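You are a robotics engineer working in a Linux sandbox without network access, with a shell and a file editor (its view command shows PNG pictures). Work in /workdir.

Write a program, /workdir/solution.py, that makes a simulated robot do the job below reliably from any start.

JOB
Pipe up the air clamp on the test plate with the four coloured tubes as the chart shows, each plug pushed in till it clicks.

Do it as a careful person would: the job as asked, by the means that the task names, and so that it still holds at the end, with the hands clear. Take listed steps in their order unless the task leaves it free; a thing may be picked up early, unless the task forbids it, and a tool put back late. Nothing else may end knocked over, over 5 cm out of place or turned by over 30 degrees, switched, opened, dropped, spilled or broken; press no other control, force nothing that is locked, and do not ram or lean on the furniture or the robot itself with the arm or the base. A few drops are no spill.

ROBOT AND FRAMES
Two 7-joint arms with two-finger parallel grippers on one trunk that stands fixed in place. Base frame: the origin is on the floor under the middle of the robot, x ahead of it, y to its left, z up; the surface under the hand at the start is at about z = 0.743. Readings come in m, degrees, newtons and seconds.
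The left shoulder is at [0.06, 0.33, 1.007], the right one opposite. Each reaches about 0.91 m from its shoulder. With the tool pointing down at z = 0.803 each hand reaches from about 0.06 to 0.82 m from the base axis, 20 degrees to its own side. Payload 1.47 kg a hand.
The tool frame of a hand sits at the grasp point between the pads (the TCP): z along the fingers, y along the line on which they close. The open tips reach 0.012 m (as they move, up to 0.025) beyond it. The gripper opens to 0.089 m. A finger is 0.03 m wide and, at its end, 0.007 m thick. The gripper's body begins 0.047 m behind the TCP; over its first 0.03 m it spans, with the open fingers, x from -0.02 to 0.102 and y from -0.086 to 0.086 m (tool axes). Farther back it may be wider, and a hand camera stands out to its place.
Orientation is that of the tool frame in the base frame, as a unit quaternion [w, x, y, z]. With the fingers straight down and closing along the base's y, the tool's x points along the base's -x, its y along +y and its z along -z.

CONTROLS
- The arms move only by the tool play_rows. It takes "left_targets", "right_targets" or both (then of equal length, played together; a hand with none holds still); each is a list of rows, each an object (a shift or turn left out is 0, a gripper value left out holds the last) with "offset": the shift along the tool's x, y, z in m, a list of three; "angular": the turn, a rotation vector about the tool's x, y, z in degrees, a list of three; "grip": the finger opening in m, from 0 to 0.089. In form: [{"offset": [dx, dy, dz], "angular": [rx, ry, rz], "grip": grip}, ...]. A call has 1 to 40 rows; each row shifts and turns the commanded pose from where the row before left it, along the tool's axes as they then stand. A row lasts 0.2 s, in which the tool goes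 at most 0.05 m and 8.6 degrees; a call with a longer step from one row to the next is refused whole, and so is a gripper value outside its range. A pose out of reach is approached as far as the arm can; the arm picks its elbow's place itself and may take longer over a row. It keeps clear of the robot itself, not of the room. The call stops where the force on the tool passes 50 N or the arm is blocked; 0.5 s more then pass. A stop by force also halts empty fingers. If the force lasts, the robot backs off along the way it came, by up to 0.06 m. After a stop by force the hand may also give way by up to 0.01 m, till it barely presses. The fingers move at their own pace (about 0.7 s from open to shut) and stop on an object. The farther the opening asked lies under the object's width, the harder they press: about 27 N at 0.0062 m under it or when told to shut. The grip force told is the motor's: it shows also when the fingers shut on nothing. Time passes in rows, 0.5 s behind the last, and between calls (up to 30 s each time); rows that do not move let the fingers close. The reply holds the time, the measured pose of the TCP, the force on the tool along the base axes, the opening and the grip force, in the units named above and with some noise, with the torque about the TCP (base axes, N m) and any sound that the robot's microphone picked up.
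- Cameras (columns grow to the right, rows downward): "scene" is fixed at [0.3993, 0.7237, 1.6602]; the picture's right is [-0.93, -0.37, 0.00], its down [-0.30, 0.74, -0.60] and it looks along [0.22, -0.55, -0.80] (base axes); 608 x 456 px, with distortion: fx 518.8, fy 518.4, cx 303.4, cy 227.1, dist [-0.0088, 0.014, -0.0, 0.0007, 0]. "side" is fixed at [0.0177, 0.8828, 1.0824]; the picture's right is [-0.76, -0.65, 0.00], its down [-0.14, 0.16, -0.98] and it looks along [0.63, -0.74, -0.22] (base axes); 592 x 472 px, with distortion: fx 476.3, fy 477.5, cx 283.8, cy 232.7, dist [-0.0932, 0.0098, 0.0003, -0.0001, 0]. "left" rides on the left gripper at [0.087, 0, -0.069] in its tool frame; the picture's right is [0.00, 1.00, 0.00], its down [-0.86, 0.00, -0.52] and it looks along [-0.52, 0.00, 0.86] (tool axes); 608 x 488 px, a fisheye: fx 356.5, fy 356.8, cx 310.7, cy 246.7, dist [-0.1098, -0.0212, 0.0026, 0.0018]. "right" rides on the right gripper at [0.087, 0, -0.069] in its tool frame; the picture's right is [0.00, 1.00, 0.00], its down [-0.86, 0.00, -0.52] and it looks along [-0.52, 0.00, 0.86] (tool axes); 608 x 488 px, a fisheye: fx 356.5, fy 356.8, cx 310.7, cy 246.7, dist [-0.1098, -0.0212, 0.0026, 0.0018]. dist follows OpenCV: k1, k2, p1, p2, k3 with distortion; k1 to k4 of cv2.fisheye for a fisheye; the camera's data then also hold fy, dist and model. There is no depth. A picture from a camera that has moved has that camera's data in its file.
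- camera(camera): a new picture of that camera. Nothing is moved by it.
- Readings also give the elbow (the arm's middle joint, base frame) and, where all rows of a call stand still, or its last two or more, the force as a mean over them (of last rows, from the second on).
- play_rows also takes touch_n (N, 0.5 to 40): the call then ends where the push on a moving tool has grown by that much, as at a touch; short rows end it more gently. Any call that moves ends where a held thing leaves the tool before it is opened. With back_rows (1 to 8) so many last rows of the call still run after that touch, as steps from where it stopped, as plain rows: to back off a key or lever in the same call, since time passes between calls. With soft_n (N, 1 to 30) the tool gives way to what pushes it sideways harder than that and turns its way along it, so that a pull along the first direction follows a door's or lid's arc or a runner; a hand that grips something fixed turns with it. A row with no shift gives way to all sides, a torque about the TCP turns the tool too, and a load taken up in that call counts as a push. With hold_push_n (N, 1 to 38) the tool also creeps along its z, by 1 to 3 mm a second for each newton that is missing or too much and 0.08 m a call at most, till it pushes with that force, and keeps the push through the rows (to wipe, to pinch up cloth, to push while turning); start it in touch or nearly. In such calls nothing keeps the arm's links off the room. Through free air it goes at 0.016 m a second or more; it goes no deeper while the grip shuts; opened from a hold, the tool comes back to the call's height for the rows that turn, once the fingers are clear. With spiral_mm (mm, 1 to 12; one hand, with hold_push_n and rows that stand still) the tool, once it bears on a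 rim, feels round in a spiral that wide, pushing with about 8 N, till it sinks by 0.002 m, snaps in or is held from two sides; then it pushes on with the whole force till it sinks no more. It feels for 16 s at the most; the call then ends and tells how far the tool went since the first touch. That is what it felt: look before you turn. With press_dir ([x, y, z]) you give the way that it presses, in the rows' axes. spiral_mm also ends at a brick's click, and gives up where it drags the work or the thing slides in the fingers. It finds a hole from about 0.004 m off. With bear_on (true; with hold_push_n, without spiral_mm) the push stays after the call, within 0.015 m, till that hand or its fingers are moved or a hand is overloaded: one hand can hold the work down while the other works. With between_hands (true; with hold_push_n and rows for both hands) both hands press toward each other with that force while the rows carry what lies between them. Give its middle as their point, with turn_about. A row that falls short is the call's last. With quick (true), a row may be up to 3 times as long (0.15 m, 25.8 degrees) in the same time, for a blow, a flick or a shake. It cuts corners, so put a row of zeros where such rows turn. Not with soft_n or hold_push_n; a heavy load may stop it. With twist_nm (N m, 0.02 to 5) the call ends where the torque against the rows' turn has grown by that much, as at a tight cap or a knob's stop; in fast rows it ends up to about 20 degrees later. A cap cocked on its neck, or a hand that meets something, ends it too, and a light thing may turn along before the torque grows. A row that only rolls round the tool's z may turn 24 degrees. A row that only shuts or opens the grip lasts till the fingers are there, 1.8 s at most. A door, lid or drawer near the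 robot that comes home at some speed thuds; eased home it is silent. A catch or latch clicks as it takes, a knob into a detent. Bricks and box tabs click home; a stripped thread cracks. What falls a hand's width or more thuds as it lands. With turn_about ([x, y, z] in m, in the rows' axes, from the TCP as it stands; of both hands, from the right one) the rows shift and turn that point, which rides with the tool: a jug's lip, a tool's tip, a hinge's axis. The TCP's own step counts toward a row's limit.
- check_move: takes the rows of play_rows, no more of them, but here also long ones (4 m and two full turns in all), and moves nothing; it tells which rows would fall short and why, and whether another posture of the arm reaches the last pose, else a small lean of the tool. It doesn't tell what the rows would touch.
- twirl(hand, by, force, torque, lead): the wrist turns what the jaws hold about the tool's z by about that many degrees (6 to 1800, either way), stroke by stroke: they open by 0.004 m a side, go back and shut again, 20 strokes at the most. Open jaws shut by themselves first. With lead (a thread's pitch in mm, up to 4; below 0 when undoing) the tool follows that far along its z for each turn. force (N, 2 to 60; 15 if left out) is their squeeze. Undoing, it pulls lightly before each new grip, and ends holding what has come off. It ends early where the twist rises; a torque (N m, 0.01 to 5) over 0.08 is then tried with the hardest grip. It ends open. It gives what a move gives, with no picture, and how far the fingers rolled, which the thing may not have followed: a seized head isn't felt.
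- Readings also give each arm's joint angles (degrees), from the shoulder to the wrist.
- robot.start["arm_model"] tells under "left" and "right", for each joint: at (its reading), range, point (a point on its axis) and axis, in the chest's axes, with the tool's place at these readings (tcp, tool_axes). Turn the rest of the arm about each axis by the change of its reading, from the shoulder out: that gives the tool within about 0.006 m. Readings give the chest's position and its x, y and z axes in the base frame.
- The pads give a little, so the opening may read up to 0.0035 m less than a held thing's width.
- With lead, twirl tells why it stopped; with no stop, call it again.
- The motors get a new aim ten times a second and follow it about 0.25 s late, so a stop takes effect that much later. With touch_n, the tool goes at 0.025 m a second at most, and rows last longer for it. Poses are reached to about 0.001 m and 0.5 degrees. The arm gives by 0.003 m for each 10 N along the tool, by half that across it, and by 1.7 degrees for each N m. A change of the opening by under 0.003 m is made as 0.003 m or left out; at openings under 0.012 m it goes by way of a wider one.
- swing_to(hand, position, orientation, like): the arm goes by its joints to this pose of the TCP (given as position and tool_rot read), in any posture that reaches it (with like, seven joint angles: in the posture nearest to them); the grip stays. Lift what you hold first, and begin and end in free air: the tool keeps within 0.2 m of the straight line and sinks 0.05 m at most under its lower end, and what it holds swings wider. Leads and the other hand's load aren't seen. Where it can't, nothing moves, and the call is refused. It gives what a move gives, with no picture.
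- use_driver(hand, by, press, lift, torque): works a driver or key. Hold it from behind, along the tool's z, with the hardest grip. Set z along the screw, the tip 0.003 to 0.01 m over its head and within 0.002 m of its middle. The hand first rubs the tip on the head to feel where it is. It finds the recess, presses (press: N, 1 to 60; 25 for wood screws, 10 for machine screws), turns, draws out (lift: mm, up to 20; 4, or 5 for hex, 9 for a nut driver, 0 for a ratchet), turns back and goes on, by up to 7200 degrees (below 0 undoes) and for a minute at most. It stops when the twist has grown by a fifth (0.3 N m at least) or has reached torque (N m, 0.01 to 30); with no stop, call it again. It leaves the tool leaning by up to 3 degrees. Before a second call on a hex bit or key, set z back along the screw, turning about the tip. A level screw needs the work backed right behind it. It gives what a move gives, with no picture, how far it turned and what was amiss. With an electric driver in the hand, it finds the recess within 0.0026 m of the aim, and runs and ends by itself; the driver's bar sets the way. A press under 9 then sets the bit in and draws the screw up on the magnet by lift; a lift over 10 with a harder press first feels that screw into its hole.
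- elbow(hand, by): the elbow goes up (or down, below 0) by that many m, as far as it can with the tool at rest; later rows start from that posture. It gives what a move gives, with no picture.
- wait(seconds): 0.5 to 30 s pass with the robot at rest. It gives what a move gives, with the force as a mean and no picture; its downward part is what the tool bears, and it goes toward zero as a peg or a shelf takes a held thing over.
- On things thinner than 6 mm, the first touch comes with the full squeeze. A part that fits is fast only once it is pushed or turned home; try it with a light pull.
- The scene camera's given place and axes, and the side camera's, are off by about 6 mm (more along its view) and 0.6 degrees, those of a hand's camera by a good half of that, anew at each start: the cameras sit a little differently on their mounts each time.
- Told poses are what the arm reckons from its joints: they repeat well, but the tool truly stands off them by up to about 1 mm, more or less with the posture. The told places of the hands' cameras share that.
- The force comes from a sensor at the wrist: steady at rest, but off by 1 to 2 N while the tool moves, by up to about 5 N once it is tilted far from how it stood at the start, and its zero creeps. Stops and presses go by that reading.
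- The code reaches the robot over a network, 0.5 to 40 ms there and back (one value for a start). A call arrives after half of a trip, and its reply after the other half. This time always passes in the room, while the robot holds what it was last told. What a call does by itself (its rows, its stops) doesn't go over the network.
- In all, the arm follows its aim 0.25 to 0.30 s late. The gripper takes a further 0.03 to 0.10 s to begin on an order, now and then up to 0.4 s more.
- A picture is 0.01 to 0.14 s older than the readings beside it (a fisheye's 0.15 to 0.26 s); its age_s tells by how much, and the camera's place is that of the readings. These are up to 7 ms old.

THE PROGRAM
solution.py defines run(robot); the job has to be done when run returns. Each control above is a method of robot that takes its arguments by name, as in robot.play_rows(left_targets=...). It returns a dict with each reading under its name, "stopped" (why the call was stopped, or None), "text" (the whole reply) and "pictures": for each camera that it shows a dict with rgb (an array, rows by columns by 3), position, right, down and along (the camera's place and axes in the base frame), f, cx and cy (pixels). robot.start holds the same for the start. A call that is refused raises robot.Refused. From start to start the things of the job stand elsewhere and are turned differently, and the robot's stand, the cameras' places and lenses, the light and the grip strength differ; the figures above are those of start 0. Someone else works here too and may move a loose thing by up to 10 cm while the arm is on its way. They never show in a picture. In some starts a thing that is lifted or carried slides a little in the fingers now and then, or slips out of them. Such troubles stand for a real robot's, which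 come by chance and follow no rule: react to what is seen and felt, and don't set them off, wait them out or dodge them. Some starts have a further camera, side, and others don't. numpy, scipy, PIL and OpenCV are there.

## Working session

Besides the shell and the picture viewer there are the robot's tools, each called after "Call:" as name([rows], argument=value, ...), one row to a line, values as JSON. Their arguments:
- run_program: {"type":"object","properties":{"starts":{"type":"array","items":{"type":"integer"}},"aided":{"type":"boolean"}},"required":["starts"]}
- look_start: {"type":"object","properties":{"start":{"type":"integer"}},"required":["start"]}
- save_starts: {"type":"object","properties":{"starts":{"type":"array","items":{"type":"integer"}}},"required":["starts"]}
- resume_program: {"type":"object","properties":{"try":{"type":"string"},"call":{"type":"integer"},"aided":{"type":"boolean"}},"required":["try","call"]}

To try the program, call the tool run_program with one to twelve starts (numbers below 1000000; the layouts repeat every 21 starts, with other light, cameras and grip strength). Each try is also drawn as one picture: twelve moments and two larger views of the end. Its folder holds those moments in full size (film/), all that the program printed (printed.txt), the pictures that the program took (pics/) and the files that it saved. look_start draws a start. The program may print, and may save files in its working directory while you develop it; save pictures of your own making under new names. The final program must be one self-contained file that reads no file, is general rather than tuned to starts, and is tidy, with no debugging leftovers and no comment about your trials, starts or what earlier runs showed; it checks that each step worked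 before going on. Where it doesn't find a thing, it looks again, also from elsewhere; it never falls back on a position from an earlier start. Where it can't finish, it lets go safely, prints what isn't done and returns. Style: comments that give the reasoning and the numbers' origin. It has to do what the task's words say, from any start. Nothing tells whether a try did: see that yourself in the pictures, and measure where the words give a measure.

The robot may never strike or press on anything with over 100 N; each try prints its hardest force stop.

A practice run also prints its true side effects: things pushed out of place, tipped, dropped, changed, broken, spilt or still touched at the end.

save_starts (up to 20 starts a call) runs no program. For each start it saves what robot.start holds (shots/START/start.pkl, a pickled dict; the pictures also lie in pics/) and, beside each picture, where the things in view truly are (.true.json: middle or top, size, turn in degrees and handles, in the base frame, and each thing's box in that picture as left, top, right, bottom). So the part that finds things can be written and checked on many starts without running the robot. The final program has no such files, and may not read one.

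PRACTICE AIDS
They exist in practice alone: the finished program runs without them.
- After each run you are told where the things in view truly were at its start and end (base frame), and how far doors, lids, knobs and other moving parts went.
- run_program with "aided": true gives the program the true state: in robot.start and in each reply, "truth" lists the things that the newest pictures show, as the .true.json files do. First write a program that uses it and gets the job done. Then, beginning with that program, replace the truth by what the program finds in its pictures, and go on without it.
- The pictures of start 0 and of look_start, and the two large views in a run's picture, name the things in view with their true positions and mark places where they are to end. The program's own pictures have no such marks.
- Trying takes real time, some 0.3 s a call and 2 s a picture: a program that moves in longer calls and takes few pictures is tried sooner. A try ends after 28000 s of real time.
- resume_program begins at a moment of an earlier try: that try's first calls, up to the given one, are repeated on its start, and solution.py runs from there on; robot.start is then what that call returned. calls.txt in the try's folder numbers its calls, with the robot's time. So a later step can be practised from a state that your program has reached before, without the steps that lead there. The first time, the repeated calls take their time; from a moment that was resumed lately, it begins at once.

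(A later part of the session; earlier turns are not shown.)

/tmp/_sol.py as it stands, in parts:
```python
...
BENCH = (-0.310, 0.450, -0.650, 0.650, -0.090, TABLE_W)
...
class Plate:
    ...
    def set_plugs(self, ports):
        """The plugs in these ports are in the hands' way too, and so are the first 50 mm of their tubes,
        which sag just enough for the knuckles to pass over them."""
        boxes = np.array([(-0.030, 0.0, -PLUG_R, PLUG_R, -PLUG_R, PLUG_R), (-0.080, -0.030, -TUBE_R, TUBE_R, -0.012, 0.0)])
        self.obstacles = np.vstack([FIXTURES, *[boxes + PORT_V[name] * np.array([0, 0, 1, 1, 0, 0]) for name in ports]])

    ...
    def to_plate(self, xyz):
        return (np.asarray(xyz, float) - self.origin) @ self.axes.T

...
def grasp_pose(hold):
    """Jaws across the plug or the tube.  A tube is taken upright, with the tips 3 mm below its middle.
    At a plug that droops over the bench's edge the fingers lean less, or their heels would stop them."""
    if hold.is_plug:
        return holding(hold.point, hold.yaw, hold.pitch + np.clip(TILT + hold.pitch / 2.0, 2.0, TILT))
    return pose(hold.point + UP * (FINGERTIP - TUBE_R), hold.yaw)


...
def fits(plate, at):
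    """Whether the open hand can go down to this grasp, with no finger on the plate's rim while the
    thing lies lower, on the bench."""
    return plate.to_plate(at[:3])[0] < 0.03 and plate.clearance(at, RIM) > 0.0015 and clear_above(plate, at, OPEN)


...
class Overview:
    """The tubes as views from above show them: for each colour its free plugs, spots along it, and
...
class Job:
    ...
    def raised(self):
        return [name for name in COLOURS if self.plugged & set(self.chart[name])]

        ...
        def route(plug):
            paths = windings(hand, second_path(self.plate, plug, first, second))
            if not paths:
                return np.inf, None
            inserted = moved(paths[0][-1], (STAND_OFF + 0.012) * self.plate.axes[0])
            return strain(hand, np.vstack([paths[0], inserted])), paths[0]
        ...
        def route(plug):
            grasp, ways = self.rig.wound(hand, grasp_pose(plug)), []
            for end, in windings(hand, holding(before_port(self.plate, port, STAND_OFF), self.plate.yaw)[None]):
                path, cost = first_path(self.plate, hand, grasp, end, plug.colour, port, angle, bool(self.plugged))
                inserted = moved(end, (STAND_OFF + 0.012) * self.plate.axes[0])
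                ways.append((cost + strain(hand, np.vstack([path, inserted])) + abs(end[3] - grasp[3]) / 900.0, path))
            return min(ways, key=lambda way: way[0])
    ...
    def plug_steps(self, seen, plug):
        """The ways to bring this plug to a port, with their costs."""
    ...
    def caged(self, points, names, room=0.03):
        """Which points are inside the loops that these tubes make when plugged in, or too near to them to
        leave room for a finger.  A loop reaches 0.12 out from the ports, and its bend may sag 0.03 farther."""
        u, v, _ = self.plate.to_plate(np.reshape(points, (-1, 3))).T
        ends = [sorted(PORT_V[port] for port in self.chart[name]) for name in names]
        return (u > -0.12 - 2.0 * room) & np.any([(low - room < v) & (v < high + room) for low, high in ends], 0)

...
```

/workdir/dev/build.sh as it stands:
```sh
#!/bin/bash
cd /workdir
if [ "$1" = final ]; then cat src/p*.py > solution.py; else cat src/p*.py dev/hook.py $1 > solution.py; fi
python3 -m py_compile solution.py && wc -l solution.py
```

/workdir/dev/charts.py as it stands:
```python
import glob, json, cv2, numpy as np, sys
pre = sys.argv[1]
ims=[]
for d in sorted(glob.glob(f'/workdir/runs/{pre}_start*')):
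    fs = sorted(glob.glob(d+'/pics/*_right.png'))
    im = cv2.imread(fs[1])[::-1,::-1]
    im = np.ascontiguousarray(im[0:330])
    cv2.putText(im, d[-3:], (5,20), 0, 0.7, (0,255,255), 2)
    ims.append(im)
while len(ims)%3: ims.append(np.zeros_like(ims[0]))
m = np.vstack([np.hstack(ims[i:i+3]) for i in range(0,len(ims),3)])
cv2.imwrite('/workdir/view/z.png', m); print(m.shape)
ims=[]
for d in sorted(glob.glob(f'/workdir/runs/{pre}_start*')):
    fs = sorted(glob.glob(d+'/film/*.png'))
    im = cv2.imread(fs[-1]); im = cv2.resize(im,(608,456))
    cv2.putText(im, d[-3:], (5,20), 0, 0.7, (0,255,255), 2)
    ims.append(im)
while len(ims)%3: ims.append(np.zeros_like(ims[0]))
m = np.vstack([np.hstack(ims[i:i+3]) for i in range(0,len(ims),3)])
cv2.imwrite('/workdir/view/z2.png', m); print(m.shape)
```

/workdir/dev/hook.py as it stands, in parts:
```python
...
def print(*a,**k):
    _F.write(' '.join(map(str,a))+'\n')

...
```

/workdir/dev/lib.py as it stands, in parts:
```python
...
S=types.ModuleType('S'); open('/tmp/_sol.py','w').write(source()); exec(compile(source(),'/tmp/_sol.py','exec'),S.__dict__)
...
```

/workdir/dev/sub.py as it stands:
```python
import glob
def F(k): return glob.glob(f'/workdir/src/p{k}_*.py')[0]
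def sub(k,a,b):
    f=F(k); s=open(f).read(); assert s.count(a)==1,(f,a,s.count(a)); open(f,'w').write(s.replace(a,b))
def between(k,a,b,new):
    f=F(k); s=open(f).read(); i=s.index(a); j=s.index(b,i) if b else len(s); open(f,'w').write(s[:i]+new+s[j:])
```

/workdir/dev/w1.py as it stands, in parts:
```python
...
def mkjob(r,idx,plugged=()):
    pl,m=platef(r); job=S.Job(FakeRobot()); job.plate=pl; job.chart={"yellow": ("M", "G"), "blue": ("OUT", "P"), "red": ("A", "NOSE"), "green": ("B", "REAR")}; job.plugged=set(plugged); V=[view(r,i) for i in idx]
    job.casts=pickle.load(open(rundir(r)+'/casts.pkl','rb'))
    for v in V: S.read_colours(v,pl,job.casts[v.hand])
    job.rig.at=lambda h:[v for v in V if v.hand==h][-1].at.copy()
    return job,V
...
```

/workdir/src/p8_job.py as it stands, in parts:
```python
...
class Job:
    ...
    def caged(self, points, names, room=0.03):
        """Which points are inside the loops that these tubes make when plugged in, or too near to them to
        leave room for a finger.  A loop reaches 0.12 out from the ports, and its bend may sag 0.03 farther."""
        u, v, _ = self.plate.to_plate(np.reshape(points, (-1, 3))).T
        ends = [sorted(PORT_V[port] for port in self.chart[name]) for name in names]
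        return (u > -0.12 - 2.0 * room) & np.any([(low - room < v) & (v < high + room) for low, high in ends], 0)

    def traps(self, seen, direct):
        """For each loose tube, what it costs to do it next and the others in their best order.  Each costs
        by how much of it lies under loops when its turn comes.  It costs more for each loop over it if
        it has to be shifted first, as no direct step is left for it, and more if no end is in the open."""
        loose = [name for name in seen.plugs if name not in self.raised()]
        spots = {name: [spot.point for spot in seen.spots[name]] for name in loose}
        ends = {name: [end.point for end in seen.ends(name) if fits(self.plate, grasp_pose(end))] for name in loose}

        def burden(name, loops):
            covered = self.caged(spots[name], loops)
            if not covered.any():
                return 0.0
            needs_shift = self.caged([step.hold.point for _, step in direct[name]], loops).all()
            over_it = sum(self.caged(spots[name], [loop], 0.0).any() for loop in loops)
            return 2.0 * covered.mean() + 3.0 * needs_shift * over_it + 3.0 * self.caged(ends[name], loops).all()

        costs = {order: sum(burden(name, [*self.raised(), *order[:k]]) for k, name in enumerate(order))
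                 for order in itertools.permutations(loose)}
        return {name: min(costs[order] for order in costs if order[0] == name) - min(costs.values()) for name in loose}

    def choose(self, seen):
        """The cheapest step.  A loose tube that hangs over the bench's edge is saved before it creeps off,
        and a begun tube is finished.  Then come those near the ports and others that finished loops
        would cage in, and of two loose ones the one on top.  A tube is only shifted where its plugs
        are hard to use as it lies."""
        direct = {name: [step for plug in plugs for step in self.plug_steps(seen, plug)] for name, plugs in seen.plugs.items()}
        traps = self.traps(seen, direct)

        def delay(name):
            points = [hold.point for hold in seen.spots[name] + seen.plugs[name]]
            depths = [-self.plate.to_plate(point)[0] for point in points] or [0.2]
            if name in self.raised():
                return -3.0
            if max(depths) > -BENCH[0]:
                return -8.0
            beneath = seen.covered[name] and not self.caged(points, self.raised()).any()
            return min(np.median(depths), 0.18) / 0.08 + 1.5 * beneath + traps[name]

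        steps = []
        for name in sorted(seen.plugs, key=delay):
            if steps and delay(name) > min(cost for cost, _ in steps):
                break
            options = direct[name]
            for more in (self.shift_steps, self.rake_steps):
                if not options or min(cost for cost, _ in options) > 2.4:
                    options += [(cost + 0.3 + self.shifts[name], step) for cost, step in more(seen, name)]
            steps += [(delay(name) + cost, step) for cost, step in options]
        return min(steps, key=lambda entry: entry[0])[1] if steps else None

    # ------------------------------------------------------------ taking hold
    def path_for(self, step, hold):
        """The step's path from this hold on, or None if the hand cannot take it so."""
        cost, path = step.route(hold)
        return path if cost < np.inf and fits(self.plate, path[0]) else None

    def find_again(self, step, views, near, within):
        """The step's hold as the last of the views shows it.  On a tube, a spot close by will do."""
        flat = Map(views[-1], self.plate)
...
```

```bash
cd /workdir/dev && cat > t.py <<'E'
from sub import *
sub(8,'''leave room for a finger.  A loop reaches 0.12 out from the ports, and its bend may sag 0.03 farther."""''','''leave room for a finger.  A loop reaches 0.15 out from the ports."""''')
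sub(8,'-0.12 - 2.0 * room','-0.15 - room')
between(8,'    def traps(self, seen, direct):','    # ------------------------------------------------------------ taking hold','''    def traps(self, seen, direct):
        """For each loose tube, what it costs to plug it in next and the others in their best order.  Each
        costs by how much of it lies under loops when its turn comes; more if its direct steps are caged
        too, and more again if no end is in the open.  A tube that has to be shifted anyway is best shifted
        before any loop is made over it."""
        loose = [name for name in seen.plugs if name not in self.raised()]
        spots = {name: [spot.point for spot in seen.spots[name]] for name in loose}
        ends = {name: [end.point for end in seen.ends(name) if fits(self.plate, grasp_pose(end))] for name in loose}
        plugs = {name: [step.hold.point for _, step in direct[name]] for name in loose}

        def burden(name, loops):
            covered = self.caged(spots[name], loops)
            lost = sum(self.caged(holds[name], loops).all() for holds in (plugs, ends))
            return 2.0 * (covered.mean() + lost) if covered.any() else 0.0

        def too_soon(name):
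            return sum(self.caged(spots[other], [name], 0.0).any() for other in loose if other != name and not plugs[other])

        costs = {order: sum(burden(name, [*self.raised(), *order[:k]]) for k, name in enumerate(order))
                 for order in itertools.permutations(loose)}
        return {name: min(costs[order] for order in costs if order[0] == name) - min(costs.values()) + 4.0 * too_soon(name)
                for name in loose}

    def choose(self, seen):
        """The cheapest step.  A loose tube that hangs over the bench's edge is saved before it creeps off,
        and a begun tube is finished.  Then come those near the ports, and of two loose ones the one on
        top.  A tube is only shifted where its plugs are hard to use as it lies."""
        direct = {name: [step for plug in plugs for step in self.plug_steps(seen, plug)] for name, plugs in seen.plugs.items()}
        traps = self.traps(seen, direct)

        def delay(name):
            points = [hold.point for hold in seen.spots[name] + seen.plugs[name]]
            depths = [-self.plate.to_plate(point)[0] for point in points] or [0.2]
            if name in self.raised():
                return -3.0
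            if max(depths) > -BENCH[0]:
                return -16.0
            beneath = seen.covered[name] and not self.caged(points, self.raised()).any()
            return min(np.median(depths), 0.18) / 0.08 + 1.5 * beneath

        steps = []
        for name in sorted(seen.plugs, key=delay):
            if steps and delay(name) > min(cost for cost, _ in steps):
                break
            options = direct[name]
            for more in (self.shift_steps, self.rake_steps):
                if not options or min(cost for cost, _ in options) > 2.4:
                    options += [(cost + 0.3 + self.shifts[name], step) for cost, step in more(seen, name)]
            steps += [(delay(name) + cost + (traps.get(name, 0.0) if step.port else 0.0), step) for cost, step in options]
        return min(steps, key=lambda entry: entry[0])[1] if steps else None

''')
E
python3 t.py; cat > w3.py <<'E'
from w1 import *
import time
from multiprocessing import Pool
def show(a):
    r,i,p=a.split(':'); i=int(i)
    job,V=mkjob(r,[i,i+1],p.split(',') if p else []); job.plate.set_plugs(job.plugged); seen=S.Overview(V,job.plate,job.chart,job.plugged)
    t=time.time(); d={n:[s for p in seen.plugs[n] for s in job.plug_steps(seen,p)] for n in seen.plugs}; tr=job.traps(seen,d); t1=time.time()
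    s=job.choose(seen)
    out='%s %s -> %s %s %s%s  [%.1f %.1f s]'%(a,{n[0]:(round(float(min([c for c,_ in d[n]],default=-1)),1),round(float(tr.get(n,0)),1)) for n in d},s.hand,s.hold,s.port,' rake' if s.raking is not None else '',t1-t,time.time()-t1)
    if s.route and not s.port: out+='\n      '+str(s.route(s.hold)[1][[2,3,-1],:4].round(2).tolist())
    return out
if __name__=='__main__':
    for o in Pool(4).map(show,sys.argv[1:]): print(o)
E
nproc; python3 w3.py 308:12: 308:14: 308:18: 308:46:M,G,A,NOSE 308:48:M,G,A,NOSE 308:58:M,G,A,NOSE,P,OUT 032_start311:12: 032_start311:16: 032_start311:38:M,G,A,NOSE 032_start311:56:M,G,A,NOSE,P,OUT
```

```text
2
308:12: {'y': (-1.0, 4.0), 'b': (0.4, 9.4), 'r': (1.5, 5.8), 'g': (-1.0, 4.7)} -> right yellow tube at [ 0.634 -0.188  0.749] None  [1.0 14.3 s]
      [[0.63, -0.19, 1.0, 255.33], [0.56, -0.15, 1.0, 270.33], [0.56, -0.18, 0.78, 270.33]]
308:14: {'y': (-1.0, 4.0), 'b': (0.4, 9.3), 'r': (1.5, 5.7), 'g': (-1.0, 4.6)} -> left green tube at [0.651 0.295 0.749] None  [0.3 12.6 s]
      [[0.65, 0.3, 0.99, 60.33], [0.6, 0.05, 1.0, 90.33], [0.6, 0.06, 0.78, 90.33]]
308:18: {'y': (0.8, 5.5), 'b': (0.4, 10.7), 'r': (1.5, 3.0), 'g': (-1.0, 0.0)} -> left green tube at [0.648 0.289 0.749] None  [0.6 4.8 s]
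      [[0.65, 0.29, 0.99, 60.33], [0.53, -0.05, 0.99, 90.33], [0.53, -0.04, 0.78, 90.33]]
308:46:M,G,A,NOSE {'b': (0.4, 6.4), 'g': (-1.0, 0.0)} -> left green tube at [0.639 0.273 0.749] None rake  [0.4 4.8 s]
308:48:M,G,A,NOSE {'b': (0.4, 4.4), 'g': (-1.0, 0.0)} -> left green tube at [0.621 0.392 0.749] None  [0.5 4.9 s]
      [[0.62, 0.39, 1.09, 82.83], [0.52, 0.05, 1.1, 90.33], [0.52, 0.16, 0.78, 90.33]]
308:58:M,G,A,NOSE,P,OUT {'g': (-1.0, 0.0)} -> left green tube at [0.62  0.384 0.749] None  [0.2 5.9 s]
      [[0.62, 0.38, 1.08, 82.83], [0.52, 0.05, 1.09, 90.33], [0.52, 0.15, 0.78, 90.33]]
032_start311:12: {'y': (-1.0, 4.0), 'b': (0.6, 7.4), 'r': (-1.0, 6.0), 'g': (-1.0, 12.1)} -> right yellow tube at [ 0.617 -0.207  0.75 ] None  [0.7 11.2 s]
      [[0.62, -0.21, 0.98, 277.53], [0.56, -0.2, 0.98, 270.03], [0.56, -0.18, 0.78, 270.03]]
032_start311:16: {'y': (0.7, 4.0), 'b': (0.6, 6.1), 'r': (-1.0, 1.8), 'g': (-1.0, 6.1)} -> right red tube at [ 0.686 -0.158  0.75 ] None rake  [1.0 7.2 s]
032_start311:38:M,G,A,NOSE {'b': (0.7, 0.0), 'g': (-1.0, 0.0)} -> right blue plug at [ 0.576 -0.009  0.753] P  [0.2 5.7 s]
032_start311:56:M,G,A,NOSE,P,OUT {'g': (-1.0, 0.0)} -> left green tube at [0.549 0.29  0.75 ] None  [0.2 5.4 s]
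      [[0.56, 0.29, 1.1, 150.03], [0.53, -0.0, 1.1, 90.03], [0.53, 0.12, 0.78, 90.03]]
```

```bash
cd /workdir && dev/build.sh final && cp solution.py dev/final_c.py
```

```text
1591 solution.py
```

Call:
run_program(starts=[329,332,312,313,314,315,316,317,318,319,320,326])

```text
start 329: the program ran to its end; ended at 656 s after 392 calls; force stops 0; side effects: none; picture: runs/034_start329/film.png
truly, at the start (base frame, m): yellow air tube middle [0.631, -0.166, 0.753]; yellow plug middle [0.656, -0.01, 0.752], turned -15.0 degrees; yellow plug middle [0.588, -0.318, 0.753], turned 169.0 degrees; blue air tube middle [0.577, 0.219, 0.75]; blue plug middle [0.577, 0.381, 0.752], turned -3.0 degrees; blue plug middle [0.554, 0.058, 0.752], turned 175.0 degrees; red air tube middle [0.651, -0.179, 0.75]; red plug middle [0.59, 0.044, 0.752], turned 20.0 degrees; red plug middle [0.674, -0.409, 0.752], turned 86.0 degrees; green air tube middle [0.676, 0.29, 0.75]; green plug middle [0.709, 0.443, 0.752], turned -15.0 degrees; green plug middle [0.622, 0.142, 0.752], turned 163.0 degrees
truly, at the end (base frame, m): yellow air tube middle [0.619, 0.281, 0.784]; yellow plug middle [0.702, 0.225, 0.79], turned -82.0 degrees; yellow plug middle [0.702, 0.34, 0.79], turned 51.0 degrees; blue air tube middle [0.618, 0.112, 0.78]; blue plug middle [0.702, 0.05, 0.79], turned -45.0 degrees; blue plug middle [0.702, 0.175, 0.789], turned 117.0 degrees; red air tube middle [0.61, -0.16, 0.774]; red plug middle [0.702, -0.319, 0.79], turned -62.0 degrees; red plug middle [0.702, 0.0, 0.79], turned 92.0 degrees; green air tube middle [0.619, -0.106, 0.782]; green plug middle [0.702, -0.161, 0.79], turned 71.0 degrees; green plug middle [0.702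, -0.05, 0.79], turned -52.0 degrees
the chart shows yellow from M to G, blue from OUT to P, red from A to NOSE, green from B to REAR
left hand: green tube at [0.642 0.2   0.749] to a better place
right hand: yellow tube at [ 0.637 -0.181  0.749] to a better place
left hand: green tube at [0.645 0.277 0.749] to a better place
right hand: yellow tube at [ 0.581 -0.139  0.749] to a better place
right hand: green plug at [ 0.534 -0.215  0.753] to B
right hand: green plug at [ 0.393 -0.065  0.747] to REAR
right hand: red plug at [0.59  0.044 0.753] to NOSE
left hand: red plug at [ 0.386 -0.023  0.747] to A
  that failed: the fingers came down on something beside the red plug at [ 0.385 -0.022  0.74 ]
right hand: red tube at [ 0.437 -0.097  0.743] to a better place
left hand: red plug at [0.456 0.012 0.747] to A
left hand: blue plug at [0.579 0.382 0.753] to P
left hand: blue plug at [0.383 0.085 0.747] to OUT
left hand: yellow plug at [0.53  0.291 0.753] to G
left hand: yellow plug at [0.394 0.188 0.747] to M
done: all eight plugs clicked in

start 332: the program ran to its end; ended at 695 s after 381 calls; force stops 0; side effects: none; picture: runs/034_start332/film.png
truly, at the start (base frame, m): yellow air tube middle [0.628, -0.204, 0.752]; yellow plug middle [0.653, -0.049, 0.759], turned -165.0 degrees; yellow plug middle [0.626, -0.361, 0.752], turned -6.0 degrees; blue air tube middle [0.618, 0.148, 0.75]; blue plug middle [0.645, 0.308, 0.752], turned -13.0 degrees; blue plug middle [0.575, -0.009, 0.752], turned 168.0 degrees; red air tube middle [0.683, -0.202, 0.75]; red plug middle [0.639, 0.025, 0.753], turned 21.0 degrees; red plug middle [0.698, -0.434, 0.752], turned -175.0 degrees; green air tube middle [0.657, 0.288, 0.756]; green plug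 middle [0.539, 0.391, 0.752], turned 51.0 degrees; green plug middle [0.792, 0.207, 0.752], turned -123.0 degrees
truly, at the end (base frame, m): yellow air tube middle [0.622, 0.237, 0.777]; yellow plug middle [0.702, 0.175, 0.79], turned 94.0 degrees; yellow plug middle [0.702, 0.29, 0.79], turned 89.0 degrees; blue air tube middle [0.619, 0.059, 0.777]; blue plug middle [0.701, 0.125, 0.79], turned -36.0 degrees; blue plug middle [0.702, 0.0, 0.79], turned 76.0 degrees; red air tube middle [0.61, -0.21, 0.774]; red plug middle [0.702, -0.369, 0.79], turned 89.0 degrees; red plug middle [0.702, -0.05, 0.79], turned 104.0 degrees; green air tube middle [0.618, -0.156, 0.793]; green plug middle [0.702, -0.1, 0.79], turned -91.0 degrees; green plug middle [0.702, -0.211, 0.79], turned -91.0 degrees; piping chart middle [0.93, 0.043, 0.873], turned -93.0 degrees
the chart shows yellow from M to G, blue from OUT to P, red from A to NOSE, green from B to REAR
right hand: yellow tube at [ 0.616 -0.21   0.749] to a better place
right hand: red tube at [ 0.686 -0.158  0.749] to a better place
left hand: blue tube at [0.624 0.139 0.749] to a better place
right hand: green plug at [0.397 0.23  0.746] to B
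right hand: green plug at [ 0.392 -0.12   0.746] to REAR
left hand: blue plug at [0.556 0.284 0.752] to OUT
right hand: blue plug at [0.379 0.107 0.746] to P
right hand: red tube at [ 0.634 -0.327  0.749] to a better place
right hand: yellow tube at [ 0.556 -0.209  0.749] to a better place
left hand: yellow plug at [0.546 0.153 0.752] to G
left hand: yellow plug at [0.393 0.168 0.746] to M
right hand: red plug at [ 0.612 -0.429  0.752] to A
right hand: red plug at [ 0.475 -0.386  0.746] to a better place
right hand: red plug at [ 0.439 -0.369  0.746] to NOSE
done: all eight plugs clicked in

start 312: the program ran to its end; ended at 658 s after 363 calls; force stops 0; side effects: none; picture: runs/034_start312/film.png
truly, at the start (base frame, m): yellow air tube middle [0.611, -0.133, 0.75]; yellow plug middle [0.647, 0.019, 0.752], turned -16.0 degrees; yellow plug middle [0.553, -0.28, 0.752], turned 162.0 degrees; blue air tube middle [0.581, 0.234, 0.75]; blue plug middle [0.563, 0.395, 0.752], turned 3.0 degrees; blue plug middle [0.576, 0.071, 0.752], turned -179.0 degrees; red air tube middle [0.681, -0.107, 0.75]; red plug middle [0.682, 0.125, 0.752], turned -1.0 degrees; red plug middle [0.656, -0.338, 0.752], turned 172.0 degrees; green air tube middle [0.633, 0.29, 0.75]; green plug middle [0.608, 0.446, 0.752], turned 6.0 degrees; green plug middle [0.635, 0.133, 0.752], turned -176.0 degrees
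truly, at the end (base frame, m): yellow air tube middle [0.619, 0.332, 0.784]; yellow plug middle [0.702, 0.275, 0.79], turned 89.0 degrees; yellow plug middle [0.702, 0.39, 0.79], turned -77.0 degrees; blue air tube middle [0.618, 0.162, 0.782]; blue plug middle [0.702, 0.1, 0.79], turned -58.0 degrees; blue plug middle [0.702, 0.225, 0.79], turned 87.0 degrees; red air tube middle [0.612, -0.11, 0.777]; red plug middle [0.702, 0.05, 0.79], turned -89.0 degrees; red plug middle [0.702, -0.269, 0.79], turned -98.0 degrees; green air tube middle [0.622, -0.061, 0.775]; green plug middle [0.702, 0.0, 0.79], turned -82.0 degrees; green plug middle [0.702, -0.112, 0.79], turned -100.0 degrees; piping chart middle [0.933, -0.077, 0.873], turned -88.0 degrees
the chart shows yellow from M to G, blue from OUT to P, red from A to NOSE, green from B to REAR
right hand: yellow tube at [ 0.62  -0.144  0.749] to a better place
left hand: red tube at [ 0.689 -0.055  0.749] to a better place
left hand: yellow plug at [ 0.568 -0.174  0.753] to M
left hand: yellow plug at [0.393 0.382 0.747] to G
left hand: red tube at [0.637 0.077 0.749] to a better place
right hand: red tube at [ 0.615 -0.099  0.749] to a better place
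left hand: green plug at [0.609 0.445 0.753] to B
right hand: green plug at [ 0.391 -0.025  0.747] to REAR
left hand: blue plug at [0.563 0.396 0.753] to P
left hand: blue plug at [0.382 0.132 0.747] to OUT
right hand: red plug at [ 0.586 -0.431  0.753] to NOSE
left hand: red plug at [0.475 0.09  0.747] to A
done: all eight plugs clicked in

start 313: the program ran to its end; ended at 522 s after 312 calls; force stops 0; side effects: none; picture: runs/034_start313/film.png
truly, at the start (base frame, m): yellow air tube middle [0.578, -0.193, 0.75]; yellow plug middle [0.583, -0.036, 0.752], turned -5.0 degrees; yellow plug middle [0.549, -0.348, 0.752], turned 173.0 degrees; blue air tube middle [0.549, 0.148, 0.75]; blue plug middle [0.529, 0.309, 0.752], turned 4.0 degrees; blue plug middle [0.545, -0.014, 0.752], turned -178.0 degrees; red air tube middle [0.617, -0.259, 0.75]; red plug middle [0.648, -0.029, 0.752], turned -9.0 degrees; red plug middle [0.564, -0.485, 0.752], turned 165.0 degrees; green air tube middle [0.616, 0.177, 0.75]; green plug middle [0.618, 0.334, 0.752], turned -4.0 degrees; green plug middle [0.592, 0.022, 0.752], turned 174.0 degrees; piping chart middle [0.951, -0.107, 0.873], turned -94.0 degrees
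truly, at the end (base frame, m): yellow air tube middle [0.619, 0.181, 0.783]; yellow plug middle [0.702, 0.125, 0.79], turned -154.0 degrees; yellow plug middle [0.702, 0.24, 0.79], turned 94.0 degrees; blue air tube middle [0.619, 0.009, 0.777]; blue plug middle [0.702, 0.075, 0.79], turned -79.0 degrees; blue plug middle [0.702, -0.05, 0.79], turned 107.0 degrees; red air tube middle [0.61, -0.26, 0.774]; red plug middle [0.702, -0.419, 0.79], turned 87.0 degrees; red plug middle [0.702, -0.1, 0.79], turned -103.0 degrees; green air tube middle [0.619, -0.205, 0.783]; green plug middle [0.702, -0.261, 0.79], turned 71.0 degrees; green plug middle [0.702, -0.15, 0.79], turned -95.0 degrees
the chart shows yellow from M to G, blue from OUT to P, red from A to NOSE, green from B to REAR
left hand: yellow plug at [ 0.582 -0.038  0.752] to G
left hand: yellow plug at [0.393 0.121 0.746] to M
right hand: red tube at [ 0.635 -0.249  0.748] to a better place
right hand: green plug at [0.591 0.022 0.752] to B
right hand: green plug at [ 0.391 -0.115  0.746] to REAR
left hand: blue plug at [0.529 0.307 0.752] to OUT
right hand: blue plug at [0.383 0.039 0.746] to P
right hand: red plug at [ 0.563 -0.493  0.752] to A
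right hand: red plug at [ 0.458 -0.435  0.746] to NOSE
done: all eight plugs clicked in

start 314: the program ran to its end; ended at 545 s after 324 calls; force stops 0; side effects: none; picture: runs/034_start314/film.png
truly, at the start (base frame, m): yellow air tube middle [0.639, -0.332, 0.752]; yellow plug middle [0.569, -0.193, 0.753], turned -117.0 degrees; yellow plug middle [0.672, -0.485, 0.752], turned 13.0 degrees; blue air tube middle [0.636, 0.019, 0.753]; blue plug middle [0.554, 0.157, 0.752], turned 29.0 degrees; blue plug middle [0.687, -0.135, 0.752], turned -159.0 degrees; red air tube middle [0.607, -0.313, 0.75]; red plug middle [0.571, -0.083, 0.752], turned 9.0 degrees; red plug middle [0.619, -0.545, 0.752], turned 176.0 degrees; green air tube middle [0.629, 0.116, 0.75]; green plug middle [0.605, 0.269, 0.752], turned 11.0 degrees; green plug middle [0.605, -0.036, 0.752], turned 167.0 degrees
truly, at the end (base frame, m): yellow air tube middle [0.619, 0.132, 0.785]; yellow plug middle [0.702, 0.075, 0.79], turned -89.0 degrees; yellow plug middle [0.702, 0.19, 0.79], turned -91.0 degrees; blue air tube middle [0.621, -0.042, 0.777]; blue plug middle [0.702, 0.025, 0.79], turned -94.0 degrees; blue plug middle [0.702, -0.101, 0.79], turned -94.0 degrees; red air tube middle [0.611, -0.306, 0.777]; red plug middle [0.702, -0.15, 0.79], turned -87.0 degrees; red plug middle [0.702, -0.469, 0.79], turned 105.0 degrees; green air tube middle [0.62, -0.255, 0.781]; green plug middle [0.702, -0.311, 0.79], turned -92.0 degrees; green plug middle [0.702, -0.2, 0.79], turned -99.0 degrees; piping chart middle [0.938, -0.152, 0.873], turned -87.0 degrees
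the chart shows yellow from M to G, blue from OUT to P, red from A to NOSE, green from B to REAR
left hand: blue plug at [0.554 0.157 0.752] to OUT
right hand: blue plug at [0.382 0.007 0.746] to P
right hand: yellow tube at [ 0.66  -0.421  0.748] to a better place
right hand: yellow tube at [ 0.596 -0.33   0.748] to a better place
right hand: green plug at [ 0.639 -0.039  0.752] to B
right hand: green plug at [ 0.42  -0.074  0.746] to REAR
left hand: yellow plug at [0.559 0.268 0.752] to G
left hand: yellow plug at [0.392 0.085 0.746] to M
right hand: red plug at [ 0.529 -0.103  0.752] to NOSE
right hand: red plug at [ 0.406 -0.148  0.746] to A
done: all eight plugs clicked in

start 315: the program ran to its end; ended at 611 s after 355 calls; force stops 0; side effects: none; picture: runs/034_start315/film.png
truly, at the start (base frame, m): yellow air tube middle [0.646, -0.219, 0.753]; yellow plug middle [0.553, -0.091, 0.752], turned 27.0 degrees; yellow plug middle [0.736, -0.349, 0.752], turned -138.0 degrees; blue air tube middle [0.692, 0.156, 0.75]; blue plug middle [0.685, 0.318, 0.752], turned -1.0 degrees; blue plug middle [0.677, -0.005, 0.752], turned 178.0 degrees; red air tube middle [0.621, -0.145, 0.75]; red plug middle [0.62, 0.087, 0.752], turned 0.0 degrees; red plug middle [0.597, -0.376, 0.752], turned 5.0 degrees; green air tube middle [0.654, 0.336, 0.75]; green plug middle [0.639, 0.493, 0.752], turned 2.0 degrees; green plug middle [0.645, 0.179, 0.752], turned -180.0 degrees
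truly, at the end (base frame, m): yellow air tube middle [0.619, 0.331, 0.788]; yellow plug middle [0.702, 0.275, 0.79], turned -89.0 degrees; yellow plug middle [0.702, 0.39, 0.79], turned -86.0 degrees; blue air tube middle [0.622, 0.168, 0.774]; blue plug middle [0.702, 0.1, 0.79], turned 93.0 degrees; blue plug middle [0.702, 0.225, 0.79], turned 89.0 degrees; red air tube middle [0.612, -0.11, 0.778]; red plug middle [0.702, 0.05, 0.79], turned -87.0 degrees; red plug middle [0.702, -0.269, 0.79], turned 100.0 degrees; green air tube middle [0.621, -0.059, 0.777]; green plug middle [0.702, 0.0, 0.79], turned -85.0 degrees; green plug middle [0.702, -0.111, 0.79], turned 114.0 degrees; piping chart middle [0.949, -0.025, 0.873], turned -92.0 degrees
the chart shows yellow from M to G, blue from OUT to P, red from A to NOSE, green from B to REAR
left hand: blue tube at [0.703 0.155 0.749] to a better place
left hand: blue tube at [0.631 0.156 0.749] to a better place
left hand: yellow plug at [ 0.576 -0.077  0.752] to G
left hand: yellow plug at [0.392 0.239 0.746] to M
left hand: green plug at [0.642 0.492 0.752] to B
right hand: green plug at [ 0.391 -0.027  0.746] to REAR
left hand: blue plug at [0.541 0.166 0.752] to P
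  that failed: the plug left the fingers or the hand was blocked during the push
left hand: blue plug at [0.687 0.09  0.752] to P
left hand: blue plug at [0.381 0.148 0.746] to OUT
right hand: red plug at [ 0.597 -0.374  0.752] to NOSE
left hand: red plug at [0.415 0.059 0.746] to A
done: all eight plugs clicked in

start 316: the program ran to its end; ended at 529 s after 331 calls; force stops 0; side effects: none; picture: runs/034_start316/film.png
truly, at the start (base frame, m): yellow air tube middle [0.504, -0.222, 0.75]; yellow plug middle [0.499, -0.065, 0.752], turned -1.0 degrees; yellow plug middle [0.487, -0.379, 0.752], turned 177.0 degrees; blue air tube middle [0.582, 0.233, 0.753]; blue plug middle [0.51, 0.378, 0.752], turned 24.0 degrees; blue plug middle [0.626, 0.078, 0.752], turned -161.0 degrees; red air tube middle [0.615, -0.213, 0.75]; red plug middle [0.564, 0.014, 0.752], turned 12.0 degrees; red plug middle [0.643, -0.443, 0.752], turned -175.0 degrees; green air tube middle [0.568, 0.234, 0.75]; green plug middle [0.619, 0.384, 0.752], turned -27.0 degrees; green plug middle [0.521, 0.083, 0.752], turned 171.0 degrees
truly, at the end (base frame, m): yellow air tube middle [0.569, 0.281, 0.784]; yellow plug middle [0.652, 0.225, 0.79], turned -82.0 degrees; yellow plug middle [0.652, 0.34, 0.79], turned 79.0 degrees; blue air tube middle [0.568, 0.113, 0.784]; blue plug middle [0.652, 0.175, 0.79], turned 93.0 degrees; blue plug middle [0.652, 0.05, 0.79], turned 89.0 degrees; red air tube middle [0.562, -0.161, 0.77]; red plug middle [0.652, -0.319, 0.79], turned -81.0 degrees; red plug middle [0.652, 0.0, 0.79], turned 93.0 degrees; green air tube middle [0.571, -0.103, 0.778]; green plug middle [0.652, -0.05, 0.79], turned 78.0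 degrees; green plug middle [0.652, -0.161, 0.79], turned -96.0 degrees
the chart shows yellow from M to G, blue from OUT to P, red from A to NOSE, green from B to REAR
right hand: red plug at [0.563 0.013 0.753] to NOSE
left hand: red plug at [ 0.335 -0.027  0.747] to A
  that failed: the fingers came down on something beside the red plug at [ 0.334 -0.024  0.74 ]
right hand: red tube at [ 0.388 -0.105  0.743] to a better place
left hand: red plug at [0.406 0.008 0.747] to A
right hand: green plug at [0.521 0.084 0.753] to REAR
left hand: green plug at [ 0.341 -0.14   0.747] to B
left hand: blue plug at [0.487 0.328 0.753] to OUT
right hand: blue plug at [0.331 0.125 0.747] to P
left hand: yellow plug at [ 0.484 -0.077  0.753] to G
left hand: yellow plug at [0.341 0.209 0.747] to M
done: all eight plugs clicked in

start 317: the program ran to its end; ended at 499 s after 296 calls; force stops 0; side effects: none; picture: runs/034_start317/film.png
truly, at the start (base frame, m): yellow air tube middle [0.497, -0.234, 0.75]; yellow plug middle [0.486, -0.077, 0.752], turned 1.0 degrees; yellow plug middle [0.484, -0.391, 0.752], turned 179.0 degrees; blue air tube middle [0.555, 0.042, 0.75]; blue plug middle [0.547, 0.204, 0.752], turned 0.0 degrees; blue plug middle [0.542, -0.12, 0.752], turned 179.0 degrees; red air tube middle [0.627, -0.112, 0.75]; red plug middle [0.613, 0.12, 0.753], turned 7.0 degrees; red plug middle [0.618, -0.344, 0.753], turned 174.0 degrees; green air tube middle [0.58, 0.102, 0.75]; green plug middle [0.575, 0.26, 0.752], turned -3.0 degrees; green plug middle [0.573, -0.056, 0.752], turned -177.0 degrees
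truly, at the end (base frame, m): yellow air tube middle [0.569, 0.231, 0.785]; yellow plug middle [0.652, 0.175, 0.79], turned -86.0 degrees; yellow plug middle [0.652, 0.29, 0.79], turned -84.0 degrees; blue air tube middle [0.567, 0.061, 0.784]; blue plug middle [0.652, 0.125, 0.79], turned -87.0 degrees; blue plug middle [0.652, 0.0, 0.79], turned -90.0 degrees; red air tube middle [0.563, -0.21, 0.774]; red plug middle [0.652, -0.05, 0.79], turned -85.0 degrees; red plug middle [0.652, -0.369, 0.79], turned 108.0 degrees; green air tube middle [0.574, -0.162, 0.773]; green plug middle [0.652, -0.1, 0.79], turned -69.0 degrees; green plug middle [0.652, -0.212, 0.79], turned 86.0 degrees; piping chart middle [0.879, -0.1, 0.873], turned -89.0 degrees
the chart shows yellow from M to G, blue from OUT to P, red from A to NOSE, green from B to REAR
right hand: red tube at [ 0.639 -0.156  0.749] to a better place
left hand: blue plug at [0.547 0.203 0.753] to OUT
right hand: blue plug at [ 0.37  -0.021  0.747] to P
left hand: green plug at [0.575 0.256 0.753] to B
right hand: green plug at [ 0.363 -0.016  0.747] to REAR
left hand: yellow plug at [ 0.487 -0.078  0.753] to G
left hand: yellow plug at [0.349 0.1   0.747] to M
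right hand: red plug at [ 0.533 -0.35   0.753] to NOSE
left hand: red plug at [ 0.401 -0.024  0.747] to A
done: all eight plugs clicked in

start 318: the program ran to its end; ended at 572 s after 336 calls; force stops 0; side effects: none; picture: runs/034_start318/film.png
truly, at the start (base frame, m): yellow air tube middle [0.52, -0.118, 0.753]; yellow plug middle [0.531, 0.039, 0.752], turned -9.0 degrees; yellow plug middle [0.496, -0.274, 0.752], turned 177.0 degrees; blue air tube middle [0.603, 0.178, 0.75]; blue plug middle [0.584, 0.339, 0.752], turned 4.0 degrees; blue plug middle [0.599, 0.016, 0.752], turned -180.0 degrees; red air tube middle [0.543, -0.194, 0.75]; red plug middle [0.473, 0.027, 0.752], turned 19.0 degrees; red plug middle [0.583, -0.422, 0.752], turned -171.0 degrees; green air tube middle [0.626, 0.265, 0.753]; green plug middle [0.658, 0.418, 0.752], turned -14.0 degrees; green plug middle [0.56, 0.124, 0.753], turned 160.0 degrees
truly, at the end (base frame, m): yellow air tube middle [0.569, 0.281, 0.787]; yellow plug middle [0.652, 0.225, 0.79], turned -90.0 degrees; yellow plug middle [0.652, 0.34, 0.79], turned -86.0 degrees; blue air tube middle [0.569, 0.109, 0.779]; blue plug middle [0.652, 0.175, 0.79], turned -62.0 degrees; blue plug middle [0.652, 0.05, 0.79], turned -93.0 degrees; red air tube middle [0.563, -0.16, 0.776]; red plug middle [0.652, 0.0, 0.79], turned -86.0 degrees; red plug middle [0.652, -0.319, 0.79], turned 95.0 degrees; green air tube middle [0.569, -0.106, 0.783]; green plug middle [0.652, -0.161, 0.789], turned -79.0 degrees; green plug middle [0.652, -0.05, 0.79], turned -97.0 degrees
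the chart shows yellow from M to G, blue from OUT to P, red from A to NOSE, green from B to REAR
left hand: green plug at [0.56  0.125 0.752] to B
right hand: green plug at [ 0.342 -0.063  0.746] to REAR
left hand: blue plug at [0.584 0.338 0.752] to OUT
right hand: blue plug at [0.331 0.142 0.746] to P
left hand: yellow plug at [0.53  0.038 0.752] to G
pressing REAR again
left hand: yellow plug at [0.342 0.208 0.746] to M
right hand: red plug at [ 0.583 -0.422  0.752] to NOSE
left hand: red plug at [0.354 0.001 0.746] to A
done: all eight plugs clicked in

start 319: the program ran to its end; ended at 807 s after 460 calls; force stops 0; side effects: none; picture: runs/034_start319/film.png
truly, at the start (base frame, m): yellow air tube middle [0.65, -0.177, 0.75]; yellow plug middle [0.638, -0.02, 0.752], turned 1.0 degrees; yellow plug middle [0.638, -0.334, 0.752], turned 179.0 degrees; blue air tube middle [0.639, 0.119, 0.755]; blue plug middle [0.802, 0.123, 0.753], turned -95.0 degrees; blue plug middle [0.476, 0.123, 0.747], turned 104.0 degrees; red air tube middle [0.58, -0.197, 0.75]; red plug middle [0.599, 0.035, 0.752], turned -6.0 degrees; red plug middle [0.538, -0.425, 0.752], turned 168.0 degrees; green air tube middle [0.566, 0.282, 0.75]; green plug middle [0.519, 0.432, 0.752], turned 12.0 degrees; green plug middle [0.598, 0.127, 0.752], turned -163.0 degrees
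truly, at the end (base frame, m): yellow air tube middle [0.619, 0.282, 0.784]; yellow plug middle [0.702, 0.225, 0.79], turned -89.0 degrees; yellow plug middle [0.702, 0.34, 0.79], turned 48.0 degrees; blue air tube middle [0.622, 0.117, 0.773]; blue plug middle [0.702, 0.175, 0.79], turned -95.0 degrees; blue plug middle [0.702, 0.05, 0.79], turned -104.0 degrees; red air tube middle [0.614, -0.16, 0.77]; red plug middle [0.702, 0.0, 0.79], turned -87.0 degrees; red plug middle [0.702, -0.319, 0.79], turned -102.0 degrees; green air tube middle [0.621, -0.106, 0.777]; green plug middle [0.702, -0.161, 0.79], turned 90.0 degrees; green plug middle [0.702, -0.05, 0.79], turned 87.0 degrees; piping chart middle [0.932, 0.036, 0.873], turned -93.0 degrees
the chart shows yellow from M to G, blue from OUT to P, red from A to NOSE, green from B to REAR
left hand: blue tube at [0.634 0.11  0.749] to a better place
left hand: green tube at [0.576 0.281 0.749] to a better place
left hand: yellow plug at [ 0.638 -0.023  0.753] to G
  that failed: the yellow plug at [ 0.64  -0.021  0.753] cannot be taken as it lies
right hand: yellow tube at [ 0.657 -0.2    0.749] to a better place
left hand: blue plug at [0.55  0.22  0.753] to P
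left hand: blue plug at [0.382 0.103 0.747] to OUT
left hand: green tube at [0.636 0.253 0.749] to a better place
right hand: yellow tube at [ 0.618 -0.185  0.749] to a better place
left hand: green tube at [0.575 0.321 0.749] to a better place
right hand: green plug at [ 0.54  -0.299  0.753] to B
  that failed: another tube is too near the green plug at [ 0.541 -0.299  0.753]
left hand: yellow plug at [0.54  0.093 0.753] to G
  that failed: a move was stopped: stopped in row 7 (left hand): the held thing left the tool; the commanded pose is now the measured one
left hand: yellow plug at [0.523 0.125 0.753] to G
left hand: yellow plug at [0.391 0.205 0.747] to M
right hand: green plug at [ 0.54  -0.299  0.753] to B
  that failed: another tube is too near the green plug at [ 0.54  -0.299  0.753]
right hand: green tube at [ 0.603 -0.139  0.749] to a better place
right hand: red plug at [ 0.538 -0.425  0.753] to NOSE
left hand: red plug at [0.463 0.031 0.747] to A
right hand: green plug at [ 0.509 -0.194  0.753] to B
right hand: green plug at [ 0.391 -0.072  0.747] to REAR
done: all eight plugs clicked in

start 320: the program ran to its end; ended at 635 s after 377 calls; force stops 0; side effects: none; picture: runs/034_start320/film.png
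truly, at the start (base frame, m): yellow air tube middle [0.59, -0.149, 0.75]; yellow plug middle [0.592, 0.008, 0.752], turned -4.0 degrees; yellow plug middle [0.565, -0.304, 0.752], turned 174.0 degrees; blue air tube middle [0.738, 0.322, 0.75]; blue plug middle [0.853, 0.436, 0.747], turned 136.0 degrees; blue plug middle [0.637, 0.194, 0.753], turned -51.0 degrees; red air tube middle [0.616, -0.123, 0.75]; red plug middle [0.611, 0.109, 0.752], turned 0.0 degrees; red plug middle [0.597, -0.354, 0.752], turned 173.0 degrees; green air tube middle [0.652, 0.373, 0.751]; green plug middle [0.697, 0.523, 0.753], turned 167.0 degrees; green plug middle [0.633, 0.217, 0.752], turned -11.0 degrees
truly, at the end (base frame, m): yellow air tube middle [0.619, 0.332, 0.783]; yellow plug middle [0.702, 0.275, 0.79], turned -78.0 degrees; yellow plug middle [0.702, 0.39, 0.79], turned 97.0 degrees; blue air tube middle [0.62, 0.168, 0.776]; blue plug middle [0.702, 0.1, 0.79], turned 99.0 degrees; blue plug middle [0.702, 0.225, 0.79], turned 84.0 degrees; red air tube middle [0.613, -0.11, 0.776]; red plug middle [0.702, 0.05, 0.79], turned -90.0 degrees; red plug middle [0.702, -0.269, 0.79], turned -105.0 degrees; green air tube middle [0.619, -0.055, 0.786]; green plug middle [0.702, 0.0, 0.79], turned 93.0 degrees; green plug middle [0.702, -0.111, 0.79], turned 92.0 degrees; piping chart middle [0.953, 0.129, 0.873], turned -90.0 degrees
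the chart shows yellow from M to G, blue from OUT to P, red from A to NOSE, green from B to REAR
left hand: blue tube at [0.655 0.211 0.749] to a better place
  that failed: another tube is too near the blue tube at [0.655 0.213 0.749]
left hand: green plug at [0.698 0.522 0.752] to B
  that failed: the green tube caught on something or slipped
left hand: green tube at [0.641 0.345 0.749] to a better place
right hand: green plug at [ 0.546 -0.159  0.752] to REAR
left hand: green plug at [ 0.395 -0.09   0.746] to B
right hand: yellow tube at [ 0.6   -0.155  0.749] to a better place
right hand: red plug at [ 0.596 -0.353  0.752] to NOSE
left hand: red plug at [0.45  0.075 0.746] to A
left hand: blue tube at [0.654 0.211 0.749] to a better place
left hand: yellow plug at [0.533 0.144 0.752] to G
left hand: yellow plug at [0.393 0.247 0.746] to M
left hand: blue plug at [0.511 0.449 0.752] to P
left hand: blue plug at [0.381 0.149 0.746] to OUT
done: all eight plugs clicked in

start 326: the program ran to its end; ended at 498 s after 312 calls; force stops 0; side effects: none; picture: runs/034_start326/film.png
truly, at the start (base frame, m): yellow air tube middle [0.473, -0.287, 0.75]; yellow plug middle [0.457, -0.131, 0.752], turned 3.0 degrees; yellow plug middle [0.467, -0.444, 0.752], turned -179.0 degrees; blue air tube middle [0.567, 0.214, 0.75]; blue plug middle [0.557, 0.376, 0.752], turned 0.0 degrees; blue plug middle [0.553, 0.053, 0.752], turned 178.0 degrees; red air tube middle [0.513, -0.238, 0.75]; red plug middle [0.496, -0.006, 0.752], turned 3.0 degrees; red plug middle [0.505, -0.469, 0.752], turned 176.0 degrees; green air tube middle [0.491, 0.131, 0.75]; green plug middle [0.502, 0.288, 0.752], turned -8.0 degrees; green plug middle [0.457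, -0.022, 0.752], turned 171.0 degrees; piping chart middle [0.869, -0.082, 0.873], turned -88.0 degrees
truly, at the end (base frame, m): yellow air tube middle [0.519, 0.231, 0.784]; yellow plug middle [0.602, 0.175, 0.79], turned 87.0 degrees; yellow plug middle [0.602, 0.29, 0.79], turned 81.0 degrees; blue air tube middle [0.52, 0.058, 0.778]; blue plug middle [0.602, 0.125, 0.79], turned -82.0 degrees; blue plug middle [0.602, 0.0, 0.79], turned -90.0 degrees; red air tube middle [0.512, -0.208, 0.778]; red plug middle [0.602, -0.05, 0.79], turned -89.0 degrees; red plug middle [0.602, -0.369, 0.79], turned -103.0 degrees; green air tube middle [0.523, -0.152, 0.774]; green plug middle [0.602, -0.099, 0.79], turned 101.0 degrees; green plug middle [0.602, -0.211, 0.79], turned -96.0 degrees
the chart shows yellow from M to G, blue from OUT to P, red from A to NOSE, green from B to REAR
right hand: green plug at [ 0.456 -0.021  0.753] to REAR
left hand: green plug at [ 0.295 -0.202  0.747] to B
left hand: blue plug at [0.556 0.374 0.753] to OUT
right hand: blue plug at [0.281 0.07  0.747] to P
  that failed: a move was stopped: stopped in row 26 (right hand): the held thing left the tool; the commanded pose is now the measured one
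right hand: blue plug at [ 0.478 -0.116  0.753] to P
left hand: yellow plug at [ 0.438 -0.143  0.753] to G
left hand: yellow plug at [0.293 0.136 0.747] to M
right hand: red plug at [ 0.507 -0.469  0.753] to NOSE
left hand: red plug at [ 0.347 -0.03   0.747] to A
done: all eight plugs clicked in
```

```bash
cd /workdir; cmp solution.py dev/final_c.py && echo same; wc -l solution.py; python3 dev/charts.py 034; ls runs | tail -5
```

```text
same
1591 solution.py
(1320, 1824, 3)
(1824, 1824, 3)
034_start319
034_start320
034_start326
034_start329
034_start332
```

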